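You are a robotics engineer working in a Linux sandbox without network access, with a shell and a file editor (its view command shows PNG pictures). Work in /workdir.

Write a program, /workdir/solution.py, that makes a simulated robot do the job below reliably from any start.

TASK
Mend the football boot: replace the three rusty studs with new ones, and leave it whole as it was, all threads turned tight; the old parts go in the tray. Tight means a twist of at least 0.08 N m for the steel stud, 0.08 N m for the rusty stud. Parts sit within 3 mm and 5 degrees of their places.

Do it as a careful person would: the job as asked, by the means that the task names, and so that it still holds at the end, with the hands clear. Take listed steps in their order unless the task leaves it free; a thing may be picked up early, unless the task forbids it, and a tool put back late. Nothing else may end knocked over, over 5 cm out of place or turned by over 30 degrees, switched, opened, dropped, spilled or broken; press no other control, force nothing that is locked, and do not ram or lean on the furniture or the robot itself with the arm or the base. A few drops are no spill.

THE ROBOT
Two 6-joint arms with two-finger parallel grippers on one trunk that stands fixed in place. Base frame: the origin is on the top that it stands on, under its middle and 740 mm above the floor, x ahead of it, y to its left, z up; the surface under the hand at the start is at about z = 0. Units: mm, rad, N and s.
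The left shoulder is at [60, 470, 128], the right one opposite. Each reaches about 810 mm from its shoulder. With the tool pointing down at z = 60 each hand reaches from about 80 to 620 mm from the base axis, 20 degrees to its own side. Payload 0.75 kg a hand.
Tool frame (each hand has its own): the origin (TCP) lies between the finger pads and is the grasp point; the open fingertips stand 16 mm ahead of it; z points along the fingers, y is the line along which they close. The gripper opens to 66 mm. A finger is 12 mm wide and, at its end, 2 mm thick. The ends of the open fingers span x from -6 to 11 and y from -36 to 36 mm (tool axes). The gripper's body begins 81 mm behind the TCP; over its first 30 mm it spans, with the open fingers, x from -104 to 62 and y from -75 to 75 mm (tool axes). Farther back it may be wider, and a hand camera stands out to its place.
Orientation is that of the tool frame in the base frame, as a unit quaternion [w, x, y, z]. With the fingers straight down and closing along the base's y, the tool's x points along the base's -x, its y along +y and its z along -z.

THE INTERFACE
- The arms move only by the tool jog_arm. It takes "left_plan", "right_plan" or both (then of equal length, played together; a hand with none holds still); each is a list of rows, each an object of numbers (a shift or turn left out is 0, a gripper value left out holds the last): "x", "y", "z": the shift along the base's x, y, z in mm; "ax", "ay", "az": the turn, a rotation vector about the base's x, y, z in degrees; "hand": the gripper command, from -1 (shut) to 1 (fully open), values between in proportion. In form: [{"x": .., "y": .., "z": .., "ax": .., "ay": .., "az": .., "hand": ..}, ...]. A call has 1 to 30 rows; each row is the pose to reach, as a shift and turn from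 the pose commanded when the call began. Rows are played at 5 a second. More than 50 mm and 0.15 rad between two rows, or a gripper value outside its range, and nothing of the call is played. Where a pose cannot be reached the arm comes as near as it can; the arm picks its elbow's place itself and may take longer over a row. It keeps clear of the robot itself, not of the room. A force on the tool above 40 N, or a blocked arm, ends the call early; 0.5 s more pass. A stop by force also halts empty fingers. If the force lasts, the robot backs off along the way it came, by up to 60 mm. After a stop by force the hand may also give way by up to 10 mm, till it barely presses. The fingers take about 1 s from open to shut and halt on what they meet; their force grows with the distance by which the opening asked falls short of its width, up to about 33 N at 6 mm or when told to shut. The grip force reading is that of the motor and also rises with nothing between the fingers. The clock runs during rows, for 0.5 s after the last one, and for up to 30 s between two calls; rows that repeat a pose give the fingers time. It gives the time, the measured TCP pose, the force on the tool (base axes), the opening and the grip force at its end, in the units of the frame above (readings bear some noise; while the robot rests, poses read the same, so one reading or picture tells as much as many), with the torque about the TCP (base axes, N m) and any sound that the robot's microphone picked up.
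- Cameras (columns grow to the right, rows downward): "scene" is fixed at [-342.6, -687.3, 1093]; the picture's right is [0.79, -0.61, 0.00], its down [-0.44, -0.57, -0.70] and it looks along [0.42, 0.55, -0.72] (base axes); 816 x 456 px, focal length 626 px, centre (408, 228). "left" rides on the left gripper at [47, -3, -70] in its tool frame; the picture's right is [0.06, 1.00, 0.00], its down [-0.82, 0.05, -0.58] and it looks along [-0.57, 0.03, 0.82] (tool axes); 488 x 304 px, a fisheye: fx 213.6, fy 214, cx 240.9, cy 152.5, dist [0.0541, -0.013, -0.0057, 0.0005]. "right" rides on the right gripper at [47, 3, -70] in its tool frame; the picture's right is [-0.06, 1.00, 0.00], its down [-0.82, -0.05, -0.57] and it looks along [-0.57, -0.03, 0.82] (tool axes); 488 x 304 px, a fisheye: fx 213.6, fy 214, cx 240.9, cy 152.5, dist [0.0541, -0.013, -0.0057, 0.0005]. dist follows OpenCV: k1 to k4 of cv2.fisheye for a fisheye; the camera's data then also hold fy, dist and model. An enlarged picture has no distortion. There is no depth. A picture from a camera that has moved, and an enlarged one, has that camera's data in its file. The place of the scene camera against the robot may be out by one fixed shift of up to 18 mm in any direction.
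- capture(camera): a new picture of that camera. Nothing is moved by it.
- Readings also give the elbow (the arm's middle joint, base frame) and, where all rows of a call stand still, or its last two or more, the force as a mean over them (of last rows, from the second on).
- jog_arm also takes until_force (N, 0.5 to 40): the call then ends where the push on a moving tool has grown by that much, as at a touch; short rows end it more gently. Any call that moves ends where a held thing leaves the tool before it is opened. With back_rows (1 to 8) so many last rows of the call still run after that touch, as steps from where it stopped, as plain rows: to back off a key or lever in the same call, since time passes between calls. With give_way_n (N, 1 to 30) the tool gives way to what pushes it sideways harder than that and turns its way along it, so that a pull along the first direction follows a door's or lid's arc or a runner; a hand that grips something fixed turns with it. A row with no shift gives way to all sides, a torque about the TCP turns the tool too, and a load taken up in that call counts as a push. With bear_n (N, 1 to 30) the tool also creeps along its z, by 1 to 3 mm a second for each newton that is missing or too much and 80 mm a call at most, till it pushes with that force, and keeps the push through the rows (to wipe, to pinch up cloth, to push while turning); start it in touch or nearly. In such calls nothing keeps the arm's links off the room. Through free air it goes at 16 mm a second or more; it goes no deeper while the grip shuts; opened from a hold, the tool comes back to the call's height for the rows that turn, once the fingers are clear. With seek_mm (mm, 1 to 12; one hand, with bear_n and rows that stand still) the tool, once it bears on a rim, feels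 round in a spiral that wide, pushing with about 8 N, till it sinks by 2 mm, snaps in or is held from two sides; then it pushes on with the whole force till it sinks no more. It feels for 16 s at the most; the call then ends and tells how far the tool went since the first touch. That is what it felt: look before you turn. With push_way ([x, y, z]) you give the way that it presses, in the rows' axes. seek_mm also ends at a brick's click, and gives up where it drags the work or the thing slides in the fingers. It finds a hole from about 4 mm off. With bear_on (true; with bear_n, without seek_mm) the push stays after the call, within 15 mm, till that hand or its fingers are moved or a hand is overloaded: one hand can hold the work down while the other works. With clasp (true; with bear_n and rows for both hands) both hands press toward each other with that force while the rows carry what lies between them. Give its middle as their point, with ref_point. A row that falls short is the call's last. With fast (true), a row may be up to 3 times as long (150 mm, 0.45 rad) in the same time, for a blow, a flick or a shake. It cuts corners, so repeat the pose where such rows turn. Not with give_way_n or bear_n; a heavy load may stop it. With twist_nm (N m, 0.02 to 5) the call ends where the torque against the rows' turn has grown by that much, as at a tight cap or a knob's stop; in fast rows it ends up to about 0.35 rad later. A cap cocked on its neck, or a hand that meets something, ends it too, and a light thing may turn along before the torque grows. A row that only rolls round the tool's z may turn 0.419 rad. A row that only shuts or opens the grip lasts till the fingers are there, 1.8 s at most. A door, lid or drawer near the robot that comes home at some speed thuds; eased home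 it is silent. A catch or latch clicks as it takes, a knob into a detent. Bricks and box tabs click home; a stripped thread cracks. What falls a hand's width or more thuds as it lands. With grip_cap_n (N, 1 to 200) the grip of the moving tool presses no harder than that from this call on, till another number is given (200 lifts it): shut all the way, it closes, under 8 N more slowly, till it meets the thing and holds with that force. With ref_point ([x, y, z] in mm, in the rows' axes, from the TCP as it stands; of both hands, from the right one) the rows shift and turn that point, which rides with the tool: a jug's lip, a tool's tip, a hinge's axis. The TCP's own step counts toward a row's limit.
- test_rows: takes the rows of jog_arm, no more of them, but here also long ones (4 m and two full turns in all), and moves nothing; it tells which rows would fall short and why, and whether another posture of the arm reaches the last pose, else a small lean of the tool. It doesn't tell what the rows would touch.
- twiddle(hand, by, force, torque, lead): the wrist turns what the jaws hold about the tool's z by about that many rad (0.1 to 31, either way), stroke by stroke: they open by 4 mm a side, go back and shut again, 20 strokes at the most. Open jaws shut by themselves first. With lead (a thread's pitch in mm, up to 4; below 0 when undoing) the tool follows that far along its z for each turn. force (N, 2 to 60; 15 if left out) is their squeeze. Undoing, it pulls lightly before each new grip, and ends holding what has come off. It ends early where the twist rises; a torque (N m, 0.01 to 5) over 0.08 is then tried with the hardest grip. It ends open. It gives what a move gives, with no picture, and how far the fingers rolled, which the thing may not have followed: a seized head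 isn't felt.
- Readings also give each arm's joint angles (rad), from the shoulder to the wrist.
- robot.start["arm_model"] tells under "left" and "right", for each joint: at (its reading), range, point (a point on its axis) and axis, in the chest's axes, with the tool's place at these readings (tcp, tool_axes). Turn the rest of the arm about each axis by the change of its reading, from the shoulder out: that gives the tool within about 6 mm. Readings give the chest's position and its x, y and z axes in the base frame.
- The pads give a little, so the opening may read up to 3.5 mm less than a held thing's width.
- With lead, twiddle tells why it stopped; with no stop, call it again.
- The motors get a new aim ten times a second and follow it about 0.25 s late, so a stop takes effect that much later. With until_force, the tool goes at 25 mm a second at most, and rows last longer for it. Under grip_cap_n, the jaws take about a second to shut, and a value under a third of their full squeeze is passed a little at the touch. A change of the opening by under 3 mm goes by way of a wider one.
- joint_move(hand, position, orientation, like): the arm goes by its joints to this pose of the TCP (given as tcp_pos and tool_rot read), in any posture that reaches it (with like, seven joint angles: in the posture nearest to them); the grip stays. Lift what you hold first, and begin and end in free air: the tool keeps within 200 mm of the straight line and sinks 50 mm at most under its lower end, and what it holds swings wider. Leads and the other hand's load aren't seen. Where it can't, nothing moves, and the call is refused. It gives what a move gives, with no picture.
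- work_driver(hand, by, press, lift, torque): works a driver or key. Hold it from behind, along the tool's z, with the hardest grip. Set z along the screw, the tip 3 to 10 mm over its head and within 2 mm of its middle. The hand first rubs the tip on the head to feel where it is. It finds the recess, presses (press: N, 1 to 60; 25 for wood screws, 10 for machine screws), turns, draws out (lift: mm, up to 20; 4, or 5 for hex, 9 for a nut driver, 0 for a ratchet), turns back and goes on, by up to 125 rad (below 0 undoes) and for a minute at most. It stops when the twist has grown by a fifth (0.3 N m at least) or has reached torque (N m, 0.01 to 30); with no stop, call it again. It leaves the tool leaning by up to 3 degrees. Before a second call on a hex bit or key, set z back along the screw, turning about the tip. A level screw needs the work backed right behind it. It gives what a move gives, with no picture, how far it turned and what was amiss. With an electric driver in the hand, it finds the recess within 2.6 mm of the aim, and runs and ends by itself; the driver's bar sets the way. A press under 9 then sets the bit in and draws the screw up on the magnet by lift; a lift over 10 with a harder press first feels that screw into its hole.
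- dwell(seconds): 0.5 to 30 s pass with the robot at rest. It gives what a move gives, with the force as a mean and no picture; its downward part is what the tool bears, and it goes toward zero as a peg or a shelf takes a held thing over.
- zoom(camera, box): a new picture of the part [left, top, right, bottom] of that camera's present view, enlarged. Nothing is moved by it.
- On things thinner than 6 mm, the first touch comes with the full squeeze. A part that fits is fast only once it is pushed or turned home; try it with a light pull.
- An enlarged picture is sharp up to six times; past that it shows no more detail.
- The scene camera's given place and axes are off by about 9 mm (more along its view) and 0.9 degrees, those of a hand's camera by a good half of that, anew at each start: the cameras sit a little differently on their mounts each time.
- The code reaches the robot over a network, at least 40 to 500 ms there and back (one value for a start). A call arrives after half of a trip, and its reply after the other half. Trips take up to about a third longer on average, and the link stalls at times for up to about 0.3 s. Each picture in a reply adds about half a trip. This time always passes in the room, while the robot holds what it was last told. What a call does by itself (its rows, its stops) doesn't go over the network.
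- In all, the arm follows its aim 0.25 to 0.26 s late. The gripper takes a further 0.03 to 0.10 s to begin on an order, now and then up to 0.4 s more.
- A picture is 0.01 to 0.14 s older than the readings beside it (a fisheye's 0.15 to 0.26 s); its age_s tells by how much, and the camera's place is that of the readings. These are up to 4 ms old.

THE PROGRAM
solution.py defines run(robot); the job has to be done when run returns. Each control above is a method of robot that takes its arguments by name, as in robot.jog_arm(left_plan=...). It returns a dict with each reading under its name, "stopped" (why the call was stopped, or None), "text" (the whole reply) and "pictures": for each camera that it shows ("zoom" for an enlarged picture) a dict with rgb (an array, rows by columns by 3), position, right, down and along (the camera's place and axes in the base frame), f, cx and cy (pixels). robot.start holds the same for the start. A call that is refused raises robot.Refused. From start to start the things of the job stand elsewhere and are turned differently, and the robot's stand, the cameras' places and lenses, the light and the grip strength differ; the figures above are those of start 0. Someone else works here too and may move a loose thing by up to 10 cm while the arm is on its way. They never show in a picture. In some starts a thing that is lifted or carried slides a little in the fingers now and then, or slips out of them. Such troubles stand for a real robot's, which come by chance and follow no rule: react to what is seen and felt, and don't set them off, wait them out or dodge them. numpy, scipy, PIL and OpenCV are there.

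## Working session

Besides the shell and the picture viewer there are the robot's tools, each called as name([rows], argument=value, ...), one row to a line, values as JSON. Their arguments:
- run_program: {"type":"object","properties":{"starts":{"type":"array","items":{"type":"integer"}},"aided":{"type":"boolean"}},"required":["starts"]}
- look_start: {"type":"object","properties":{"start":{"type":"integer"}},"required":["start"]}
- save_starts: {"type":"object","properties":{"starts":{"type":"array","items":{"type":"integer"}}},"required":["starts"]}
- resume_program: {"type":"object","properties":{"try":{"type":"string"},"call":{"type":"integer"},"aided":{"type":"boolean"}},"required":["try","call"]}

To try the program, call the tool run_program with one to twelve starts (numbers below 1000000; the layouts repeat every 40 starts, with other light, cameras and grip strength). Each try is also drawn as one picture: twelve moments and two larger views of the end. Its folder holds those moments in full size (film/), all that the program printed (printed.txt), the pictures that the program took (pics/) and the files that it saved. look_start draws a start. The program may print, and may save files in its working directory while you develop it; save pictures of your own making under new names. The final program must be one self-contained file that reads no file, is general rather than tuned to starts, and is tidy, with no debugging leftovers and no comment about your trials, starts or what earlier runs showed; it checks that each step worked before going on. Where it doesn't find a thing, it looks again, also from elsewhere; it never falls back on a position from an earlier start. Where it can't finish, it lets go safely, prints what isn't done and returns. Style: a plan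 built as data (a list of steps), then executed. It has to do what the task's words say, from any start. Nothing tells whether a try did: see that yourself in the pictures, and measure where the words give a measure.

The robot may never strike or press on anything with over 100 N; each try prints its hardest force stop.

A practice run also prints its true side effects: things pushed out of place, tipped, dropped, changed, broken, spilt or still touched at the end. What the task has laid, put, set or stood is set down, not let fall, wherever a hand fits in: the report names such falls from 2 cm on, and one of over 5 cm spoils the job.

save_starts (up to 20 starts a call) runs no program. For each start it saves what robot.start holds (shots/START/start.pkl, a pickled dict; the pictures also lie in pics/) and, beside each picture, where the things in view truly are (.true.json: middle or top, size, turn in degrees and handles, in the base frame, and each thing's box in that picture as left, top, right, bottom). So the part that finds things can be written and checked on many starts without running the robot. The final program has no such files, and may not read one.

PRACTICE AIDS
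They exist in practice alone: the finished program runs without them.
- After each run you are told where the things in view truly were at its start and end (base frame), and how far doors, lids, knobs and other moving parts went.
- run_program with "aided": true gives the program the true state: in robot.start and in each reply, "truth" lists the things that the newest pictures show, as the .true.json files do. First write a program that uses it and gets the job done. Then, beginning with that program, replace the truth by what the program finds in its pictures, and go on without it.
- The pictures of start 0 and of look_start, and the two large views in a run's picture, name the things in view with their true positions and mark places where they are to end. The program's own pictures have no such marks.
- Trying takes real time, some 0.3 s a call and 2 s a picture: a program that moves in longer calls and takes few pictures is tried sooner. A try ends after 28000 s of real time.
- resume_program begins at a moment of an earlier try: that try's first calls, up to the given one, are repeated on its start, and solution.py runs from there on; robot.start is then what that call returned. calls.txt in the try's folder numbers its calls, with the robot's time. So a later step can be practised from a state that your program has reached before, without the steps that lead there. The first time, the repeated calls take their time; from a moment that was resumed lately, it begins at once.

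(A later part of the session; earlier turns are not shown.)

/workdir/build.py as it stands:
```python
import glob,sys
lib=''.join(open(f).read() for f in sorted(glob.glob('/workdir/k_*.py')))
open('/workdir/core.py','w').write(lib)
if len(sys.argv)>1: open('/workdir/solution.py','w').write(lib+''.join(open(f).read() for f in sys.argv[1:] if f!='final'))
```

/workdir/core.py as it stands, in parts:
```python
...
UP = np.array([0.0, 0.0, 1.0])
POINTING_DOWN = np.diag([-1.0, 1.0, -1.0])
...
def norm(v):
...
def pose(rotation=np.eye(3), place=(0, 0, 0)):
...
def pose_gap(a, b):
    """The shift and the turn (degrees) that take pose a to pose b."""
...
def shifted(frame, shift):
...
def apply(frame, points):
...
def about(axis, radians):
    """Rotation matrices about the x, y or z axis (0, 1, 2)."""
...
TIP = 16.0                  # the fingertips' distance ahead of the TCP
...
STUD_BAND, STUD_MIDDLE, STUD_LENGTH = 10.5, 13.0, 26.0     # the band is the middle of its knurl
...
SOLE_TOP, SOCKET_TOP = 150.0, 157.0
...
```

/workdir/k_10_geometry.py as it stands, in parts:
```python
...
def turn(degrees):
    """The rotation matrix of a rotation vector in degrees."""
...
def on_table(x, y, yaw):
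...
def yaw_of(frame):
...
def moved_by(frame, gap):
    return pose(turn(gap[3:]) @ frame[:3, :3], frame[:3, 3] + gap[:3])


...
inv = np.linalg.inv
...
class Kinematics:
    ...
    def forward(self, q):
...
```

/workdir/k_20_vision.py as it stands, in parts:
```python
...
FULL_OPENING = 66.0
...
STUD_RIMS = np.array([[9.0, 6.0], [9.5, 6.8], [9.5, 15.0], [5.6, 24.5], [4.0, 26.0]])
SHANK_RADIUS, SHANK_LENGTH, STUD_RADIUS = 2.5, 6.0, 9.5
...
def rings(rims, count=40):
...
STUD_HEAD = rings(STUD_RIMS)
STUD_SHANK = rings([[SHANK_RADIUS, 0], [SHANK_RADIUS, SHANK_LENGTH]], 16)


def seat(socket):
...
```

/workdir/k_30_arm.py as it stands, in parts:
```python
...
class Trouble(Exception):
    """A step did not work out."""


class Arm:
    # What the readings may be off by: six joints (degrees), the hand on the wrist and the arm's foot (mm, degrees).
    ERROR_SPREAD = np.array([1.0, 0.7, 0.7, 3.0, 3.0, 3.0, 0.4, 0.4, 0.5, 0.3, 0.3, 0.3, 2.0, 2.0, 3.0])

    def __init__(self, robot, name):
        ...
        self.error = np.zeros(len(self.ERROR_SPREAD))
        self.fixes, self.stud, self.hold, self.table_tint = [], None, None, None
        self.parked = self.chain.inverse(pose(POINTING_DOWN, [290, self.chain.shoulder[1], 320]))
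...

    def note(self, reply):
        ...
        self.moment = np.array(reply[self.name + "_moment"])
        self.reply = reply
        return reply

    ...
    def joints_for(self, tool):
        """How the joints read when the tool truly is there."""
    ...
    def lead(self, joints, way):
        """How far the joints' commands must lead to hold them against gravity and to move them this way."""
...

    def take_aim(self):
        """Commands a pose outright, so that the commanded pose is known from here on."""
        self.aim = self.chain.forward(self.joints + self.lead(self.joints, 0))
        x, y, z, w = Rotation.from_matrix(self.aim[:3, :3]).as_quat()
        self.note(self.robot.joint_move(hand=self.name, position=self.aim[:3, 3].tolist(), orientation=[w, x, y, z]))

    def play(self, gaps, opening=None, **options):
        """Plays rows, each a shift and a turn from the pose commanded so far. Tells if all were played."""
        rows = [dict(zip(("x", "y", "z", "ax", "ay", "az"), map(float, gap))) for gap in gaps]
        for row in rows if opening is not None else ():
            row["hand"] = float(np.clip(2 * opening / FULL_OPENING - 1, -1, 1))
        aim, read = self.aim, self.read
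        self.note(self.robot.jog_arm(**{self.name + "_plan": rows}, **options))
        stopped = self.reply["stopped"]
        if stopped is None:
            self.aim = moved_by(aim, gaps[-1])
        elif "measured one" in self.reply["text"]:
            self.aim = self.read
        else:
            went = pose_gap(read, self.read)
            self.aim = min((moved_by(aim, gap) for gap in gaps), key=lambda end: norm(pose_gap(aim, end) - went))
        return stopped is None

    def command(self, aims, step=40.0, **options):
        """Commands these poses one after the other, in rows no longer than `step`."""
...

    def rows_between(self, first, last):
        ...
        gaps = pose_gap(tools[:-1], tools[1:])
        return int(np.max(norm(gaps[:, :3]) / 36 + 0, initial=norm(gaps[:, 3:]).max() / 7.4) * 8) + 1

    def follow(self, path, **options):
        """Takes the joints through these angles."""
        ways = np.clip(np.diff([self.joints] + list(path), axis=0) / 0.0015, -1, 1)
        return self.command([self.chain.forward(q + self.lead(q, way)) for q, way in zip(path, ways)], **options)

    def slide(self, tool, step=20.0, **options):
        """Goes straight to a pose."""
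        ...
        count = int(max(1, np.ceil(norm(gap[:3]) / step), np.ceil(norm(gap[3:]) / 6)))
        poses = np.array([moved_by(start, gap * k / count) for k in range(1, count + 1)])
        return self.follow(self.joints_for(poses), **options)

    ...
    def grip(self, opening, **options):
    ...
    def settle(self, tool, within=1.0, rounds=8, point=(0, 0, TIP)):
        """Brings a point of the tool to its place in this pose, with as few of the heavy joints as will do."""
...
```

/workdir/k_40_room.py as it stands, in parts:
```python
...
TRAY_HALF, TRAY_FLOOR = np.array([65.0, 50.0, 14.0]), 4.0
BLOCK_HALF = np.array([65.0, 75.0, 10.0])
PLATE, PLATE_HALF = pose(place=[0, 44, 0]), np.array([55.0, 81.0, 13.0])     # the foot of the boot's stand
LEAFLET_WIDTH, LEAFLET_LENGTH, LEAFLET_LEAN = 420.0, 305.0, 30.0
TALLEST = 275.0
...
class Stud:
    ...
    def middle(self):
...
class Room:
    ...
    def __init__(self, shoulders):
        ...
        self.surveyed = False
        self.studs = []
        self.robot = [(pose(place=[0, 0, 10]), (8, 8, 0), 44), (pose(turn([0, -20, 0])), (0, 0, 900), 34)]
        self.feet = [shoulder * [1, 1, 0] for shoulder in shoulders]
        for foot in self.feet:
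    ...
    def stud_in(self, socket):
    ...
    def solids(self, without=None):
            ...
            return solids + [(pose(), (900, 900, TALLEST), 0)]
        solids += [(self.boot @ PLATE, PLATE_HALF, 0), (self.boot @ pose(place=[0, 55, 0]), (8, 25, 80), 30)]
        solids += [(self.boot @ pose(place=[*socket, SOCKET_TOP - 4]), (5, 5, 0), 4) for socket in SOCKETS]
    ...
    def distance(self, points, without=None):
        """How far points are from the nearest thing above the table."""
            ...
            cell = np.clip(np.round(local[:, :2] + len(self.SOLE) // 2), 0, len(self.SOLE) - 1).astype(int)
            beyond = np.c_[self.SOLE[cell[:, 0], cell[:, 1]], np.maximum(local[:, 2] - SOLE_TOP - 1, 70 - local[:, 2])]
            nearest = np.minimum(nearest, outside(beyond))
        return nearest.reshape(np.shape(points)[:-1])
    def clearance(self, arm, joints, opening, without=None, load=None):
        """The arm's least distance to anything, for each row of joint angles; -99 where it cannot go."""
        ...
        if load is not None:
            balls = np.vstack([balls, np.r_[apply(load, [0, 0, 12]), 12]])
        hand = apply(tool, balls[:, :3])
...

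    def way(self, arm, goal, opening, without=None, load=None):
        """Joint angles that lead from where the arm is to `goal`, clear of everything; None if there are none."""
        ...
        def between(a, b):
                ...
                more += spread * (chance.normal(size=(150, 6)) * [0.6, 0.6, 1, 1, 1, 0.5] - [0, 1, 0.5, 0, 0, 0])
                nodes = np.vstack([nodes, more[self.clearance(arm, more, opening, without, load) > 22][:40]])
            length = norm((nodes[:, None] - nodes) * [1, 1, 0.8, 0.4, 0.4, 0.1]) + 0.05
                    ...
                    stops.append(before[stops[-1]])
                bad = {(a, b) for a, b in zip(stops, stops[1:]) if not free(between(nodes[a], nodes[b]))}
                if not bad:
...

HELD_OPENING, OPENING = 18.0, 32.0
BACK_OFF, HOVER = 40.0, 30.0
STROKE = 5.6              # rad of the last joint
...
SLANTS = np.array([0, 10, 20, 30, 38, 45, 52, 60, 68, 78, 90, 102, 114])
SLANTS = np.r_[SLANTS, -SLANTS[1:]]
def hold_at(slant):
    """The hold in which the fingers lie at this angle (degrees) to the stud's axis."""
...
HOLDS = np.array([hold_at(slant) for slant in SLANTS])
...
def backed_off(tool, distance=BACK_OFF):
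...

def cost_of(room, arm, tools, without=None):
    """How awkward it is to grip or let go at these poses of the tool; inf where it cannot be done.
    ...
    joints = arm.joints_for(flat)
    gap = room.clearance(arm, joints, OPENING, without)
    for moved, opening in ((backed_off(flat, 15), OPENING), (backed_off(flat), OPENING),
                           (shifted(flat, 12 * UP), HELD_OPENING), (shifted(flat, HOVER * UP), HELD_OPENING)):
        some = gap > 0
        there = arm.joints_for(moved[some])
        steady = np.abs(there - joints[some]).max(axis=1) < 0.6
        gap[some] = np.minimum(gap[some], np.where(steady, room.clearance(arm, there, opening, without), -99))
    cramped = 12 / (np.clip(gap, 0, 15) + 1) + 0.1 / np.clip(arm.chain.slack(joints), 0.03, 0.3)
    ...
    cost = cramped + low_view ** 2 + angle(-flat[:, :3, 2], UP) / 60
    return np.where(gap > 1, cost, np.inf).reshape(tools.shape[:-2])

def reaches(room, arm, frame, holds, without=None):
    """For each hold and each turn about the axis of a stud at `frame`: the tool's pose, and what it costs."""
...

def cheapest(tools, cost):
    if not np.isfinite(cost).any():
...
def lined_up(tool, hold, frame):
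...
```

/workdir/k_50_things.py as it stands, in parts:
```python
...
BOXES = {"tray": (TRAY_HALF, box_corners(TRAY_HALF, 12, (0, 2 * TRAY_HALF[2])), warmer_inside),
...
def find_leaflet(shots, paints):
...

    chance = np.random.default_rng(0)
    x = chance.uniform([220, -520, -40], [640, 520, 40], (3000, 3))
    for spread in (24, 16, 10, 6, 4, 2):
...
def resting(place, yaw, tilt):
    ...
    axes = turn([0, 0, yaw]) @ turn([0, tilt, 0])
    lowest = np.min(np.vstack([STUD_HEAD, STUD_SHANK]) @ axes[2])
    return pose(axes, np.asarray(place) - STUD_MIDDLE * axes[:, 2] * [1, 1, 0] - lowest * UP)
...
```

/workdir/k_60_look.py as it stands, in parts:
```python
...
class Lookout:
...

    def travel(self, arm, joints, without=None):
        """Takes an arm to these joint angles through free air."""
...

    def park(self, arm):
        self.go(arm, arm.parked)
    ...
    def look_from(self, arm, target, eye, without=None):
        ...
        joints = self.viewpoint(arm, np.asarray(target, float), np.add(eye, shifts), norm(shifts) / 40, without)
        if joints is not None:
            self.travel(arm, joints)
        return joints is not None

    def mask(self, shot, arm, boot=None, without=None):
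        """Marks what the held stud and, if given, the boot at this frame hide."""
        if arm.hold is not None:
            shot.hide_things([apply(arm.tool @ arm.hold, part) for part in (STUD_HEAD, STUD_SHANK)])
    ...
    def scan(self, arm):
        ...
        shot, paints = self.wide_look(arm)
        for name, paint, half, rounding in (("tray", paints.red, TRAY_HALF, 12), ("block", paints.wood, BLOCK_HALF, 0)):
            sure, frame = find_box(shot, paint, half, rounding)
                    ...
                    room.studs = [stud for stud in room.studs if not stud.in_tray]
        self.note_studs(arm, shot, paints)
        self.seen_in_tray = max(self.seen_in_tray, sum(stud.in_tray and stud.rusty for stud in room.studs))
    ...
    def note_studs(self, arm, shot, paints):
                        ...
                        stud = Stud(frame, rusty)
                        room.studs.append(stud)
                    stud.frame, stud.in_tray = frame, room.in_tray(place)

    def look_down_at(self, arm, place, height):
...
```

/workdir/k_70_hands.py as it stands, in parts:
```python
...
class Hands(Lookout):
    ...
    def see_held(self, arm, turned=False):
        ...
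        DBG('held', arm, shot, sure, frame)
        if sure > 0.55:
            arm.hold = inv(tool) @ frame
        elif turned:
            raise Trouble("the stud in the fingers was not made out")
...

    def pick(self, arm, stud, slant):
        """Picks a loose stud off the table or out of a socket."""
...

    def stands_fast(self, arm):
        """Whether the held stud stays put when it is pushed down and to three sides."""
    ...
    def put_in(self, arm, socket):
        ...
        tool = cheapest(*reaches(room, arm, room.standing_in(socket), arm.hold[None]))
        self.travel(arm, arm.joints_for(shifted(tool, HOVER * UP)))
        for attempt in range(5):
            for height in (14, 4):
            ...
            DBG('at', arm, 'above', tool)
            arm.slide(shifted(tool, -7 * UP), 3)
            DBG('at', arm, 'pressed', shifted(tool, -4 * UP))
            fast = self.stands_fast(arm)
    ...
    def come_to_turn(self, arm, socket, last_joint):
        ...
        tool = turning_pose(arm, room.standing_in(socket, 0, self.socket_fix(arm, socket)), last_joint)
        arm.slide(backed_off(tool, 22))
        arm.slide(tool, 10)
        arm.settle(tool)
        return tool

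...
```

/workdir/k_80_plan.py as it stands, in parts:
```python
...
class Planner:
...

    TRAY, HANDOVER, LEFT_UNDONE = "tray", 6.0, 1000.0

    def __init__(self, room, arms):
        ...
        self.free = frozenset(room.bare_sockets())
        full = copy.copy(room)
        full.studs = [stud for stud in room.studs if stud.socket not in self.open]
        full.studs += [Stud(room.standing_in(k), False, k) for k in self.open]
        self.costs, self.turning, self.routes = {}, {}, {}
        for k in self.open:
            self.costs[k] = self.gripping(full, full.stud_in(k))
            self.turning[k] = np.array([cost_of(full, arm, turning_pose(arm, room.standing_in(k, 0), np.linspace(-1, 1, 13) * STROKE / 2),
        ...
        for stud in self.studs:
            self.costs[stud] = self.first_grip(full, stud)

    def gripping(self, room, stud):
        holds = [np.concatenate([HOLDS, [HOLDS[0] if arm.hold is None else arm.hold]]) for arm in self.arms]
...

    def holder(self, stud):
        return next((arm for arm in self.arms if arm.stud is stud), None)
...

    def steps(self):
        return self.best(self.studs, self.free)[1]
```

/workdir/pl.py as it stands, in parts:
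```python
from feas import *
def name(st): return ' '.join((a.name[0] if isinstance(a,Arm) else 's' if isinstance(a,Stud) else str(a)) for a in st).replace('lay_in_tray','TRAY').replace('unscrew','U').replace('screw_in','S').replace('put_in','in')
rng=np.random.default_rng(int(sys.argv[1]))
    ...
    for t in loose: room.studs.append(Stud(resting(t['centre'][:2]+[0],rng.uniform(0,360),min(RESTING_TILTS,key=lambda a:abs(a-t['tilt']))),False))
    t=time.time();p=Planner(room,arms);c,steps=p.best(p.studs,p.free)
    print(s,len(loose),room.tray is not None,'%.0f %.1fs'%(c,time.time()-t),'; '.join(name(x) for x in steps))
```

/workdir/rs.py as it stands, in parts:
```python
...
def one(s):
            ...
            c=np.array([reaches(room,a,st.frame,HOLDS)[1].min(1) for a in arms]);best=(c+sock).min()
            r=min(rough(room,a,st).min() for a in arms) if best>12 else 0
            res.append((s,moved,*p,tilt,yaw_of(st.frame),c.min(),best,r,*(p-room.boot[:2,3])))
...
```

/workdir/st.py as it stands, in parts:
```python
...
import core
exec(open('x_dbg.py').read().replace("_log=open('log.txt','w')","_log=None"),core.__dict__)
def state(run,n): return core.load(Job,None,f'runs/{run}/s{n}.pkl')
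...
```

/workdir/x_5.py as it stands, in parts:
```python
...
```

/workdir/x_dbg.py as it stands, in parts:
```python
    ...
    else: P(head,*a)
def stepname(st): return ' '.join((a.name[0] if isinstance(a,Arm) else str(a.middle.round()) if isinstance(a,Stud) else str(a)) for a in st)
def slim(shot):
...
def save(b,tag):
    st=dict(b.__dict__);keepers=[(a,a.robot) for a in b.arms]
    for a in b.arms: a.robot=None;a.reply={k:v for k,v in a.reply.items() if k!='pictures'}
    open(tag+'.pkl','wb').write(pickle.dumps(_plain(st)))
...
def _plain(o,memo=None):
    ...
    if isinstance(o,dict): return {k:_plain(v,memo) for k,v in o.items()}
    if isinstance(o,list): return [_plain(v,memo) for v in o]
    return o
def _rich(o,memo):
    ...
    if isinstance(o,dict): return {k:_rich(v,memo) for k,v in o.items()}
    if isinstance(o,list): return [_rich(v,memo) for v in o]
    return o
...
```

```bash
cd /workdir && python3 - <<'E'
s=open('k_40_room.py').read()
def rep(a,b):
    global s
    assert a in s,a
    s=s.replace(a,b)
rep("BLOCK_HALF = np.array([65.0, 75.0, 10.0])","BLOCK_HALF = np.array([65.0, 75.0, 10.5])")
rep("LEAFLET_WIDTH, LEAFLET_LENGTH, LEAFLET_LEAN =","BOOT_UNDERSIDE = ((-144, -100, -60, 10, 130), (118, 104, 90, 62, 58))        # its height at these y\nLEAFLET_WIDTH, LEAFLET_LENGTH, LEAFLET_LEAN =")
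rep("(self.boot @ PLATE, PLATE_HALF, 0), (self.boot @ pose(place=[0, 55, 0]), (8, 25, 80), 30)]","(self.boot @ PLATE, PLATE_HALF, 0), (self.boot @ pose(place=[0, 75, 0]), (0, 0, 80), 30)]")
rep("""            beyond = np.c_[self.SOLE[cell[:, 0], cell[:, 1]], np.maximum(local[:, 2] - SOLE_TOP - 1, 70 - local[:, 2])]
""","""            above, below = local[:, 2] - SOLE_TOP - 1, np.interp(local[:, 1], *BOOT_UNDERSIDE) - local[:, 2]
            beyond = np.c_[self.SOLE[cell[:, 0], cell[:, 1]], np.maximum(above, below)]
""")
rep("""        self.studs = []
""","""        self.studs = []
        self.shunned = []     # (arm, pose of its tool) where a grip has failed
""")
rep("def cost_of(room, arm, tools, without=None):","def cost_of(room, arm, tools, without=None, opening=OPENING):")
rep("""    gap = room.clearance(arm, joints, OPENING, without)
    for moved, opening in ((backed_off(flat, 15), OPENING), (backed_off(flat), OPENING),
                           (shifted(flat, 12 * UP), HELD_OPENING), (shifted(flat, HOVER * UP), HELD_OPENING)):
""","""    gap = room.clearance(arm, joints, opening, without)
    for moved, width in ((backed_off(flat, 15), opening), (backed_off(flat), opening),
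                         (shifted(flat, 12 * UP), HELD_OPENING), (shifted(flat, HOVER * UP), HELD_OPENING)):
""")
rep("room.clearance(arm, there, opening, without), -99))","room.clearance(arm, there, width, without), -99))")
rep("""    return np.where(gap > 1, cost, np.inf)""","""    for failed in (tool for other, tool in room.shunned if other is arm):
        off = pose_gap(failed, flat)
        cost += 8 * np.exp(-(norm(off[:, :3]) / 25) ** 2 - (norm(off[:, 3:]) / 25) ** 2)
    return np.where(gap > 1, cost, np.inf)""")
rep('''def cheapest(tools, cost):''','''PINCH_OPENING = 36.0


def pinches(room, arm, stud):
    """Poses of the tool that pinch a resting stud anyhow, the best first, and what they cost."""
    chance, scale = np.random.default_rng(len(room.shunned)), np.array([180, 60, 20, 2, 2])
    x = chance.uniform(-1, 1, (3000, 5))
    for spread in (0.2, 0.1, 0.05, 0):
        heading, lean, cant, aside, height = (x * scale).T
        axes = about(2, np.radians(heading)) @ about(1, np.radians(lean)) @ about(0, np.radians(cant)) @ POINTING_DOWN
        pinched = np.c_[3 + aside, 0 * aside, TIP - 4 + height]
        tools = pose(axes, apply(stud.frame, (STUD_BAND + 1) * UP) - (axes @ pinched[..., None])[..., 0])
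        cost = cost_of(room, arm, tools, stud, PINCH_OPENING) + 2 * np.abs(axes[:, :, 1] @ stud.frame[:3, 2])
        order = np.argsort(cost)[:20]
        x = np.vstack([x[order], np.repeat(x[order], 20, axis=0) + spread * chance.normal(size=(400, 5)) * [0.5, 1, 2, 4, 4]])
        x[:, 1:] = np.clip(x[:, 1:], -1, 1)
    return tools[order], cost[order]


def cheapest(tools, cost):''')
open('k_40_room.py','w').write(s)
s=open('rs.py').read()
rep("rough(room,a,st).min()","pinches(room,a,st)[1][0]")
open('rs.py','w').write(s)
E
python3 build.py; OMP_NUM_THREADS=1 timeout 570 python3 rs.py
```

```text
350.8849070072174
0 153 no route 16 no grip 13 no rough 1 tight 24
1 585 no route 103 no grip 71 no rough 9 tight 131
[[   1.     0.   165.  -383.    90.   -88.9    inf    inf    3.2  -75.  -348. ]
 [   1.     0.   165.  -383.    90.   -64.9    inf    inf    3.6  -75.  -348. ]
 [   1.     0.   165.  -383.    90.  -114.     inf    inf    2.6  -75.  -348. ]
 [   1.     0.   224.  -223.     0.   -37.9    inf    inf    4.6  -16.  -188. ]
 [  10.     0.    95.  -272.   114.   131.3    1.5   25.1    1.3  -95.  -287. ]
 [  13.     0.   306.    62.     0.   147.1    inf    inf    2.6   66.    97. ]
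 [  15.     0.   405.  -252.   114.   -91.1    2.6   26.9    2.3  115.  -267. ]
 [  15.     0.   405.  -252.   114.  -118.1    3.    27.     2.2  115.  -267. ]
 [  15.     0.   405.  -252.   114.   -86.3    2.7   27.4    2.4  115.  -267. ]
 [  19.     0.   237.  -124.     0.   -29.6    inf    inf    3.4   47.  -189. ]
 [  22.     0.   172.    97.   114.   149.3    inf    inf    2.8  -68.    32. ]
 [  22.     0.   172.    97.   114.   -39.7    6.8    inf    3.2  -68.    32. ]
 [  22.     0.   172.    97.   114.  -112.6    inf    inf    3.6  -68.    32. ]
 [  22.     0.   172.    97.   114.  -156.     inf    inf    2.5  -68.    32. ]
 [  26.     0.   282.   -72.     0.    78.5    inf    inf    inf   -8.  -187. ]
 [  27.     0.   428.  -312.   114.   172.6    1.5    inf    1.3  138.  -227. ]
 [  27.     0.   428.  -312.   114.   179.2    1.5    inf    1.3  138.  -227. ]
 [  29.     0.   212.  -362.    90.  -152.1    4.2   26.4    2.5   22.  -377. ]
 [  31.     0.   295.  -110.    90.   -17.1    6.6   17.5    3.5   55.  -175. ]
 [  31.     0.   295.  -110.    90.    30.1    inf    inf    3.2   55.  -175. ]
 [  31.     0.   295.  -110.    90.   -10.7    6.6   17.5    3.5   55.  -175. ]
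 [  32.     0.   281.  -118.     0.    54.9    inf    inf    2.8   -9.  -183. ]
 [  32.     0.   407.  -193.   114.  -119.3    2.1   12.2    1.7  117.  -258. ]
 [  36.     0.   233.  -172.     0.   -86.     inf    inf    2.8   43.  -187. ]]
[[   0.     1.   286.7  -34.7    0.    -1.     inf    inf    inf   96.7  -49.7]
 [   8.     1.   252.2   52.2    0.   142.1    inf    inf    inf   12.2  -62.8]
 [   9.     1.   230.5  -90.8  114.    80.4    inf    inf    inf   -9.5  -55.8]
 [  12.     1.   282.1  -45.7    0.   168.5    inf    inf    inf   -7.9  -60.7]
 [  12.     1.   292.9  -60.1   90.    93.2    inf    inf    inf    2.9  -75.1]
 [  21.     1.   205.4  -87.7   90.     4.3    inf    inf    inf  -34.6  -52.7]
 [  22.     1.   234.1    0.6  114.    57.4    inf    inf    inf   -5.9  -64.4]
 [  25.     1.   195.4   61.   114.  -121.7    inf    inf    inf    5.4  -54. ]
 [  36.     1.   256.4 -101.6   90.  -158.3    inf    inf    inf   66.4 -116.6]]
```

```bash
cd /workdir && python3 - <<'E'
def rep(a,b):
    global s
    assert a in s,a
    s=s.replace(a,b)
def cut(a,b,new):
    global s
    i=s.index(a);j=s.index(b,i) if b else len(s);s=s[:i]+new+s[j:]
s=open('k_10_geometry.py').read()
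rep("return pose(turn(gap[3:]) @ frame[:3, :3], frame[:3, 3] + gap[:3])","return pose(turn(gap[..., 3:]) @ frame[:3, :3], frame[:3, 3] + gap[..., :3])")
open('k_10_geometry.py','w').write(s)

s=open('k_30_arm.py').read()
cut("    def take_aim(self):","    def command(",'''    def take_aim(self):
        """Commands the present pose outright: the arm stops pressing, and its commanded pose is known from here on."""
        self.aim = self.chain.forward(self.joints + self.lead(self.joints, 0))
        x, y, z, w = Rotation.from_matrix(self.aim[:3, :3]).as_quat()
        try:
            self.note(self.robot.joint_move(hand=self.name, position=self.aim[:3, 3].tolist(), orientation=[w, x, y, z]))
        except self.robot.Refused:
            self.aim = self.read

    def play(self, gaps, opening=None, **options):
        """Plays rows, each a shift and a turn from the pose commanded so far. Tells if all were played."""
        rows = [dict(zip(("x", "y", "z", "ax", "ay", "az"), map(float, gap))) for gap in gaps]
        for row in rows if opening is not None else ():
            row["hand"] = float(np.clip(2 * opening / FULL_OPENING - 1, -1, 1))
        self.stopped = self.note(self.robot.jog_arm(**{self.name + "_plan": rows}, **options))["stopped"]
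        if self.stopped is None:
            self.aim = moved_by(self.aim, gaps[-1])
        else:
            self.take_aim()
        return self.stopped is None

''')
rep('''        ways = np.clip(np.diff([self.joints]''','''        if np.isnan(path).any():
            raise Trouble(f"the {self.name} arm does not reach that far")
        ways = np.clip(np.diff([self.joints]''')
rep("        self.reply = reply\n","")
rep("self.fixes, self.stud, self.hold, self.table_tint = [], None, None, None","self.fixes = []\n        self.stud = self.hold = self.table_tint = self.aim = self.stopped = None")
rep("        poses = np.array([moved_by(start, gap * k / count) for k in range(1, count + 1)])\n        return self.follow(self.joints_for(poses), **options)","        return self.follow(self.joints_for(moved_by(start, np.linspace(0, gap, count + 1)[1:])), **options)")
rep("        return int(np.max(norm(gaps[:, :3]) / 36 + 0, initial=norm(gaps[:, 3:]).max() / 7.4) * 8) + 1","        return int(8 * max(norm(gaps[:, :3]).max() / 36, norm(gaps[:, 3:]).max() / 7.4)) + 1")
s+='''
    def ease_in(self, tool):
        """Takes the open fingers to a pose among things; they stop at what they touch."""
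        def miss():
            return norm(apply(self.tool, TIP * UP) - apply(tool, TIP * UP))

        for _ in range(3):
            if self.slide(tool, 5, until_force=12):
                break
        if miss() < 6:
            self.settle(tool)
        DBG('at', self, 'eased in', tool)
        if miss() > 3:
            raise Trouble("the fingers do not get to the stud")
'''
open('k_30_arm.py','w').write(s)

s=open('k_40_room.py').read()
rep("def cost_of(room, arm, tools, without=None, opening=OPENING):","def cost_of(room, arm, tools, without=None, opening=OPENING, lift=HOVER):")
rep("(shifted(flat, 12 * UP), HELD_OPENING), (shifted(flat, HOVER * UP), HELD_OPENING)):","(shifted(flat, 0.4 * lift * UP), HELD_OPENING), (shifted(flat, lift * UP), HELD_OPENING)):")
rep("HELD_OPENING, OPENING = 18.0, 32.0\nBACK_OFF, HOVER = 40.0, 30.0","HELD_OPENING, OPENING, PINCH_OPENING = 18.0, 32.0, 35.0\nBACK_OFF, HOVER, DRAG_HEIGHT = 40.0, 30.0, 3.0")
cut("PINCH_OPENING = 36.0","def cheapest",'''def best_pinch(room, arm, stud):
    """What it costs to pinch a resting stud anyhow, from whatever side has room, and the tool's pose for it."""
    chance = np.random.default_rng(len(room.shunned))
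    x = chance.uniform(-1, 1, (3000, 5))
    for spread in (0.2, 0.1, 0.05, 0):
        heading, lean, cant = np.radians(x[:, :3] * [180, 60, 20]).T
        axes = about(2, heading) @ about(1, lean) @ about(0, cant) @ POINTING_DOWN
        on_stud, on_fingers = np.outer(14 + 5 * x[:, 3], UP), np.outer(x[:, 4], [2, 0, 0]) + [3, 0, TIP - 4.5]
        tools = pose(axes, apply(stud.frame, on_stud)) @ pose(place=-on_fingers)
        width = 2 * np.abs(apply(inv(tools) @ stud.frame, STUD_BODY)[..., 1]).max(axis=1)
        cost = cost_of(room, arm, tools, stud, PINCH_OPENING, DRAG_HEIGHT) + np.abs(on_stud[:, 2] - STUD_BAND) / 5
        cost += np.where(width < PINCH_OPENING - 7, 2 * np.abs(axes[..., 1] @ stud.frame[:3, 2]), np.inf)
        best = np.argsort(cost)[:20]
        more = np.repeat(x[best], 20, axis=0) + spread * chance.normal(size=(400, 5)) * [0.5, 1, 2, 4, 4]
        x = np.clip(np.vstack([x[best], more]), -1, 1)
    return cost[best[0]], tools[best[0]]


def drags(room, arm, stud, tool):
    """Shifts and turns that drag a stud pinched at this pose along its surface, and what they cost; the best first."""
    moves = np.random.default_rng(len(room.shunned)).uniform(-1, 1, (240, 6)) * [110, 110, 0, 0, 0, 90]
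    moves *= np.linspace(0.3, 1, len(moves))[:, None]
    hold, raised = inv(tool) @ stud.frame, shifted(tool, DRAG_HEIGHT * UP)
    gaps = [room.clearance(arm, arm.joints_for(moved_by(raised, part * moves)), HELD_OPENING, stud, hold)
            for part in (0.1, 0.2, 0.35, 0.5, 0.65, 0.8)]
    places = stud.middle + moves[:, :3]
    cost = cost_of(room, arm, moved_by(tool, moves), stud, PINCH_OPENING, DRAG_HEIGHT) + 4 / np.clip(np.min(gaps, axis=0), 1, 8)
    for height, ample in ((0, 40), (100, 90)):
        cost += 3 * (1 - np.minimum(room.distance(places + height * UP, stud), ample) / ample)
    level = np.array([room.level(place) == room.level(stud.middle) for place in places])
    cost[~level | (np.min(gaps, axis=0) < 0.5)] = np.inf
    order = np.argsort(cost)[:np.isfinite(cost).sum()]
    return moves[order], cost[order]


''')
rep("np.vstack([STUD_HEAD, STUD_SHANK])","STUD_BODY")
rep("balls = np.vstack([balls, np.r_[apply(load, [0, 0, 12]), 12]])","balls = np.vstack([balls, np.r_[apply(load, [0, 0, 12]), 11]])")
open('k_40_room.py','w').write(s)

s=open('k_20_vision.py').read()
rep("STUD_SHANK = rings([[SHANK_RADIUS, 0], [SHANK_RADIUS, SHANK_LENGTH]], 16)\n","STUD_SHANK = rings([[SHANK_RADIUS, 0], [SHANK_RADIUS, SHANK_LENGTH]], 16)\nSTUD_BODY = np.vstack([STUD_HEAD, STUD_SHANK])\n")
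open('k_20_vision.py','w').write(s)
s=open('k_50_things.py').read()
rep("np.vstack([STUD_HEAD, STUD_SHANK])","STUD_BODY")
open('k_50_things.py','w').write(s)

s=open('k_60_look.py').read()
cut("    def travel(","    def park(",'''    def travel(self, arm, joints):
        """Takes an arm to these joint angles through free air."""
        for other in [other for other in self.out if other is not arm]:
            self.park(other)
        self.out = [arm]
        self.go(arm, joints)

    def go(self, arm, joints):
        stops = self.room.way(arm, joints)
        if stops is None:
            raise NoWay(f"the {arm.name} arm finds no free way")
        path = [q for a, b in zip(stops, stops[1:]) for q in np.linspace(a, b, arm.rows_between(a, b) + 1)[1:]]
        if not arm.follow(path):
            raise Trouble(f"the {arm.name} arm was stopped: {arm.stopped}")

''')
rep('''        if joints is not None:
            self.travel(arm, joints)
        return joints is not None
''','''        try:
            if joints is not None:
                self.travel(arm, joints)
        except NoWay:
            return False
        return joints is not None
''')
cut('''        for name, paint, half, rounding in''',"        self.note_studs(arm, shot, paints)",'''        for name, paint, enough in (("tray", paints.red, 0.55), ("block", paints.wood, 0.75)):
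            sure, frame = find_box(shot, paint, *BOXES[name])
            DBG('box', arm, name, '%.2f' % sure, frame is not None and frame[:3, 3])
            if sure > max(self.sureness[name], 0.25) and self.sureness[name] < enough or name == "tray" and sure > enough:
                self.sureness[name] = sure
                setattr(room, name, on_table(*frame[:2, 3], yaw_of(frame)))
                if name == "tray":
                    room.studs = [stud for stud in room.studs if not stud.in_tray]
''')
open('k_60_look.py','w').write(s)
s=open('k_30_arm.py').read()
rep('''    """A step did not work out."""
''','''    """A step did not work out."""


class NoWay(Trouble):
    """There is no free way to where an arm was to go."""
''')
open('k_30_arm.py','w').write(s)
s=open('k_40_room.py').read()
cut("    def way(self","        chance = np.random.default_rng(0)\n        nodes",'''    def way(self, arm, goal):
        """Joint angles that lead from where the arm is to `goal`, clear of everything; None if there are none."""
        def gaps(joints):
            return self.clearance(arm, joints, arm.opening, load=arm.hold)

        def free(a, b):
            path = np.linspace(a, b, int(np.max(np.abs(b - a) * [45, 45, 35, 20, 20, 8])) + 2)
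            path = path[np.all(norm(path[:, None] - ends) > 0.04, axis=1)]
            needed = np.min(at_ends - 1.5 + 25 * norm(path[:, None, :5] - ends[:, :5]), axis=1)
            return np.all(gaps(path) > np.minimum(needed, 18))

        ends = np.array([arm.joints, goal])
        at_ends = np.maximum(gaps(ends), 0)
''')
rep("more[self.clearance(arm, more, opening, without, load) > 22][:40]","more[gaps(more) > 22][:40]")
rep("if not free(between(nodes[a], nodes[b]))}","if not free(nodes[a], nodes[b])}")
open('k_40_room.py','w').write(s)

s=open('k_70_hands.py').read()
cut("    def pick(self","    def stands_fast",'''    def come_to_grip(self, arm, stud, tool, opening):
        """Sets the open fingers about a loose stud. Returns its frame by the arm's reckoning.

        The tool's pose is shunned until the caller has done what it came for.
        """
        if stud not in self.room.studs:
            raise Trouble("a stud is not where it was")
        hold = inv(tool) @ stud.frame
        self.room.shunned.append((arm, tool))
        arm.grip(opening)
        self.travel(arm, arm.joints_for(backed_off(tool)))
        tool = lined_up(tool, hold, self.see_loose(arm, stud))
        arm.slide(backed_off(tool, 22), 10)
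        frame = self.see_loose(arm, stud)
        arm.ease_in(lined_up(tool, hold, frame))
        return frame

    def pick(self, arm, stud, slant):
        """Picks a loose stud off the table or out of a socket."""
        tool = cheapest(*reaches(self.room, arm, stud.frame, hold_at(slant)[None], stud))
        frame = self.come_to_grip(arm, stud, tool, OPENING)
        self.shut_on(arm, stud)
        if not self.lift_off(arm, stud, frame):
            stud.threaded = stud.socket is not None
            raise Trouble("the stud did not come along")
        self.room.shunned.pop()

    def drag(self, arm, stud, tool, move):
        """Pinches a stud that has no room for a good grip, and drags it into the open."""
        self.come_to_grip(arm, stud, tool, PINCH_OPENING)
        self.lose(stud)
        low = arm.tool
        try:
            arm.grip(0, grip_cap_n=10)
            DBG('at', arm, 'pinched', low)
            if arm.opening > 4:
                self.last_seen = self.last_seen + move[:3]
                arm.slide(shifted(low, DRAG_HEIGHT * UP), 3)
                arm.slide(shifted(moved_by(low, move), DRAG_HEIGHT * UP), 5, until_force=15)
                DBG('at', arm, 'dragged', moved_by(low, move))
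                arm.slide(shifted(arm.tool, (low[2, 3] - arm.tool[2, 3]) * UP), 3)
        finally:
            arm.take_aim()
            arm.grip(PINCH_OPENING, grip_cap_n=200)
        arm.slide(backed_off(arm.tool), 10)

''')
rep("            arm.slide(shifted(tool, -7 * UP), 3)\n","            arm.slide(shifted(tool, -6.5 * UP), 2)\n")
rep('''        self.travel(arm, arm.joints_for(shifted(tool, HOVER * UP)))
        for attempt in range(5):''','''        room.shunned.append((arm, tool))
        self.travel(arm, arm.joints_for(shifted(tool, HOVER * UP)))
        for attempt in range(4):''')
rep('''                room.studs.append(stud)
                return self.let_go(arm)''','''                room.studs.append(stud)
                room.shunned.pop()
                return self.let_go(arm)''')
rep('''        arm.slide(backed_off(tool, 22))
        arm.slide(tool, 10)
        arm.settle(tool)
''','''        arm.slide(backed_off(tool, 22))
        arm.ease_in(tool)
''')
rep('''        if sure > 0.55:
            arm.hold = inv(tool) @ frame
''','''        if sure > 0.55:
            arm.hold = inv(tool) @ frame
''')
open('k_70_hands.py','w').write(s)

s=open('k_80_plan.py').read()
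rep('TRAY, HANDOVER, LEFT_UNDONE = "tray", 6.0, 1000.0','TRAY, HANDOVER, AWKWARD, LEFT_UNDONE = "tray", 6.0, 18.0, 1000.0')
rep("        full = copy.copy(room)\n","        self.room = full = copy.copy(room)\n")
rep("self.costs[k] = self.gripping(full, full.stud_in(k))","self.costs[k] = self.gripping(full.stud_in(k))")
rep("self.costs, self.turning, self.routes = {}, {}, {}","self.costs, self.turning = {}, {}")
rep("self.first_grip(full, stud)","self.first_grip(stud)")
cut("    def gripping(","    def holder",'''    def gripping(self, stud, frame=None):
        frame = stud.frame if frame is None else frame
        holds = [np.concatenate([HOLDS, [HOLDS[0] if arm.hold is None else arm.hold]]) for arm in self.arms]
        return np.array([reaches(self.room, arm, frame, some, stud)[1].min(axis=1) for arm, some in zip(self.arms, holds)])

    def first_grip(self, stud):
        cost, holder = np.full((len(self.arms), len(SLANTS) + 1), np.inf), self.holder(stud)
        if holder is not None:
            cost[self.arms.index(holder), -1] = 0 if stud.rusty or holds_squarely(holder.hold) else np.inf
        elif stud.threaded:
            cost[:, 0] = self.turning[stud.socket]
        else:
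            cost[:, :-1] = (self.gripping(stud) if stud.socket is None else self.costs[stud.socket])[:, :-1]
        return cost

''')
cut("    def steps(self):",None,'''    def first_leg(self, stud, grips):
        """What the cheapest way on costs for a loose stud, given the costs of gripping it."""
        goals = [self.TRAY, *self.free] if stud.rusty else self.open
        return min((grips + self.costs[goal])[:, :-1].min() for goal in goals) + self.HANDOVER

    def dragging(self, stud):
        """The step that drags a loose stud to a better place, if it needs that and there is one."""
        least, steps = min(self.first_leg(stud, self.costs[stud]), self.LEFT_UNDONE), []
        if least > self.AWKWARD:
            (cost, tool), arm = min(((best_pinch(self.room, arm, stud), arm) for arm in self.arms), key=lambda entry: entry[0][0])
            moves, costs = drags(self.room, arm, stud, tool) if np.isfinite(cost) else ([], [])
            for move, more in zip(moves[:8], costs):
                after = self.first_leg(stud, self.gripping(stud, moved_by(tool, move) @ inv(tool) @ stud.frame))
                if (cost + more) / 2 + min(after, 50) < least:
                    least, steps = (cost + more) / 2 + min(after, 50), [("drag", arm, stud, tool, move)]
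        return steps

    def steps(self):
        if self.open and not any(map(self.holder, self.studs)):
            for steps in map(self.dragging, (stud for stud in self.studs if stud.socket is None)):
                if steps:
                    return steps
        return self.best(self.studs, self.free)[1]
''')
open('k_80_plan.py','w').write(s)
s=open('k_40_room.py').read()
s+='''

def holds_squarely(hold):
    """Whether the fingers are on the stud's knurl, and not just on its cone."""
    return apply(inv(hold), [3, 0, TIP - 2])[2] < STUD_RIMS[2, 1] - 1
'''
open('k_40_room.py','w').write(s)
s=open('x_dbg.py').read()
rep("a.robot=None;a.reply={k:v for k,v in a.reply.items() if k!='pictures'}","a.robot=None")
rep("str(a.middle.round()) if isinstance(a,Stud) else str(a))","str(a.middle.round()) if isinstance(a,Stud) else 'T%s'%a[:3,2].round(1) if np.ndim(a)==2 else str(a))")
rep("    if isinstance(o,list): return [_plain(v,memo) for v in o]","    if isinstance(o,(list,tuple)): return type(o)(_plain(v,memo) for v in o)")
rep("    if isinstance(o,list): return [_rich(v,memo) for v in o]","    if isinstance(o,(list,tuple)): return type(o)(_rich(v,memo) for v in o)")
open('x_dbg.py','w').write(s)
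s=open('pl.py').read()
rep("c,steps=p.best(p.studs,p.free)","steps=p.steps();c=0")
rep("'s' if isinstance(a,Stud) else str(a))","'s' if isinstance(a,Stud) else 'T%s'%a[:3,2].round(1) if np.ndim(a)==2 else str(a))")
open('pl.py','w').write(s)
E
python3 build.py; grep -n "reply" k_*.py; OMP_NUM_THREADS=1 timeout 570 python3 pl.py 0 1 13 15 19 22 26 27 29 31 32 36 10
```

```text
k_30_arm.py:32:    def note(self, reply):
k_30_arm.py:33:        w, x, y, z = reply[self.name + "_tool_rot"]
k_30_arm.py:34:        self.read = pose(Rotation.from_quat([x, y, z, w]).as_matrix(), reply[self.name + "_tcp_pos"])
k_30_arm.py:35:        self.joints = np.array(reply[self.name + "_joint angles"])[Kinematics.JOINTS]
k_30_arm.py:36:        self.opening = reply[self.name + "_width"]
k_30_arm.py:37:        self.force = np.array(reply[self.name + "_wrist_force"])
k_30_arm.py:38:        self.moment = np.array(reply[self.name + "_moment"])
k_30_arm.py:39:        return reply
k_30_arm.py:74:        reply = self.robot.zoom(camera=self.name, box=[float(b) for b in box])
k_30_arm.py:75:        shot = Shot(reply["pictures"]["zoom"], self.joints, self.opening)
1 3 True 0 8.9s drag r s T[-0.2 -0.1 -1. ] [-42.1  79.3  -0.    0.   -0.  -38.7]
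13 3 True 0 11.3s drag l s T[-0.4 -0.1 -0.9] [87.1 85.3  0.  -0.  -0.   1.4]
15 2 True 0 4.4s U r 1; TRAY r; U r 2; TRAY r; U l 5; TRAY l; pick r s -78; in r 2; S r 2; pick l s -20; in l 5; S l 5
19 3 True 0 5.7s U l 1; TRAY l; U l 2; TRAY l; U l 5; TRAY l; pick r s 0; in r 1; S l 1; pick r s -30; in r 5; S l 5; pick r s 0; in r 2; S r 2
22 3 True 0 10.8s drag l s T[ 0.4  0.  -0.9] [-99.3  34.3   0.   -0.    0.  -48.8]
26 3 True 0 11.1s drag l s T[ 0.3  0.  -0.9] [-99.3  34.3   0.   -0.    0.  -48.8]
27 3 True 0 4.7s U r 2; in r 2; pick l s -30; TRAY l; U r 1; in r 2; pick l s -30; TRAY l; U l 5; TRAY l; pick r s 0; in r 1; S r 1; pick r s -10; in r 5; S l 5; pick r s -78; in r 2; S r 2
29 3 True 0 5.4s U r 1; TRAY r; U l 2; TRAY l; U l 5; TRAY l; pick l s -20; in l 5; S l 5; pick r s 0; in r 2; S l 2; pick r s -78; in r 1; S r 1
31 3 True 0 9.5s drag r s T[ 0.   0.1 -1. ] [71.7  8.2  0.  -0.   0.  35.1]
32 3 True 0 10.0s drag r s T[ 0.  0. -1.] [ 10.7 -99.6  -0.   -0.    0.  -64.7]
36 3 True 0 8.4s drag r s T[-0.1 -0.  -1. ] [ 8.7 13.8  0.  -0.   0.   2.8]
10 3 True 0 5.4s U r 1; TRAY r; U l 2; TRAY l; U l 5; TRAY l; pick r s 0; in r 2; S l 2; pick l s 0; in l 5; S l 5; pick r s -78; in r 1; S r 1
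```

```bash
cd /workdir && ls && wc -l k_*.py x_dbg.py x_5.py build.py
```

```text
__pycache__
ba.py
ba0.pkl
ba1.pkl
ba2.pkl
ba2.py
ba3.py
ba4.py
ba5.py
build.py
core.py
dev.py
err.pkl
err.py
err2.py
err3.py
feas.py
fr.py
fr2.py
fr3.py
k_10_geometry.py
k_20_vision.py
k_30_arm.py
k_40_room.py
k_50_things.py
k_60_look.py
k_70_hands.py
k_80_plan.py
k_90_job.py
lg.sh
mont.py
ov.py
pics
pl.py
plot.py
rs.npy
rs.py
runs
sc.py
shots
solution.py
st.py
start0
sv.py
t1.py
t10.py
t2.py
t3.py
t4.py
t5.py
t6.py
t7.py
t8.py
t9.py
tab.py
tri.py
tri2.py
v
x_1.py
x_2.py
x_3.py
x_4.py
x_5.py
x_6.py
x_7.py
x_common.py
x_dbg.py
x_err.py
   158 k_10_geometry.py
   278 k_20_vision.py
   220 k_30_arm.py
   331 k_40_room.py
   283 k_50_things.py
   245 k_60_look.py
   273 k_70_hands.py
   117 k_80_plan.py
    65 k_90_job.py
    77 x_dbg.py
     7 x_5.py
     4 build.py
  2058 total
```

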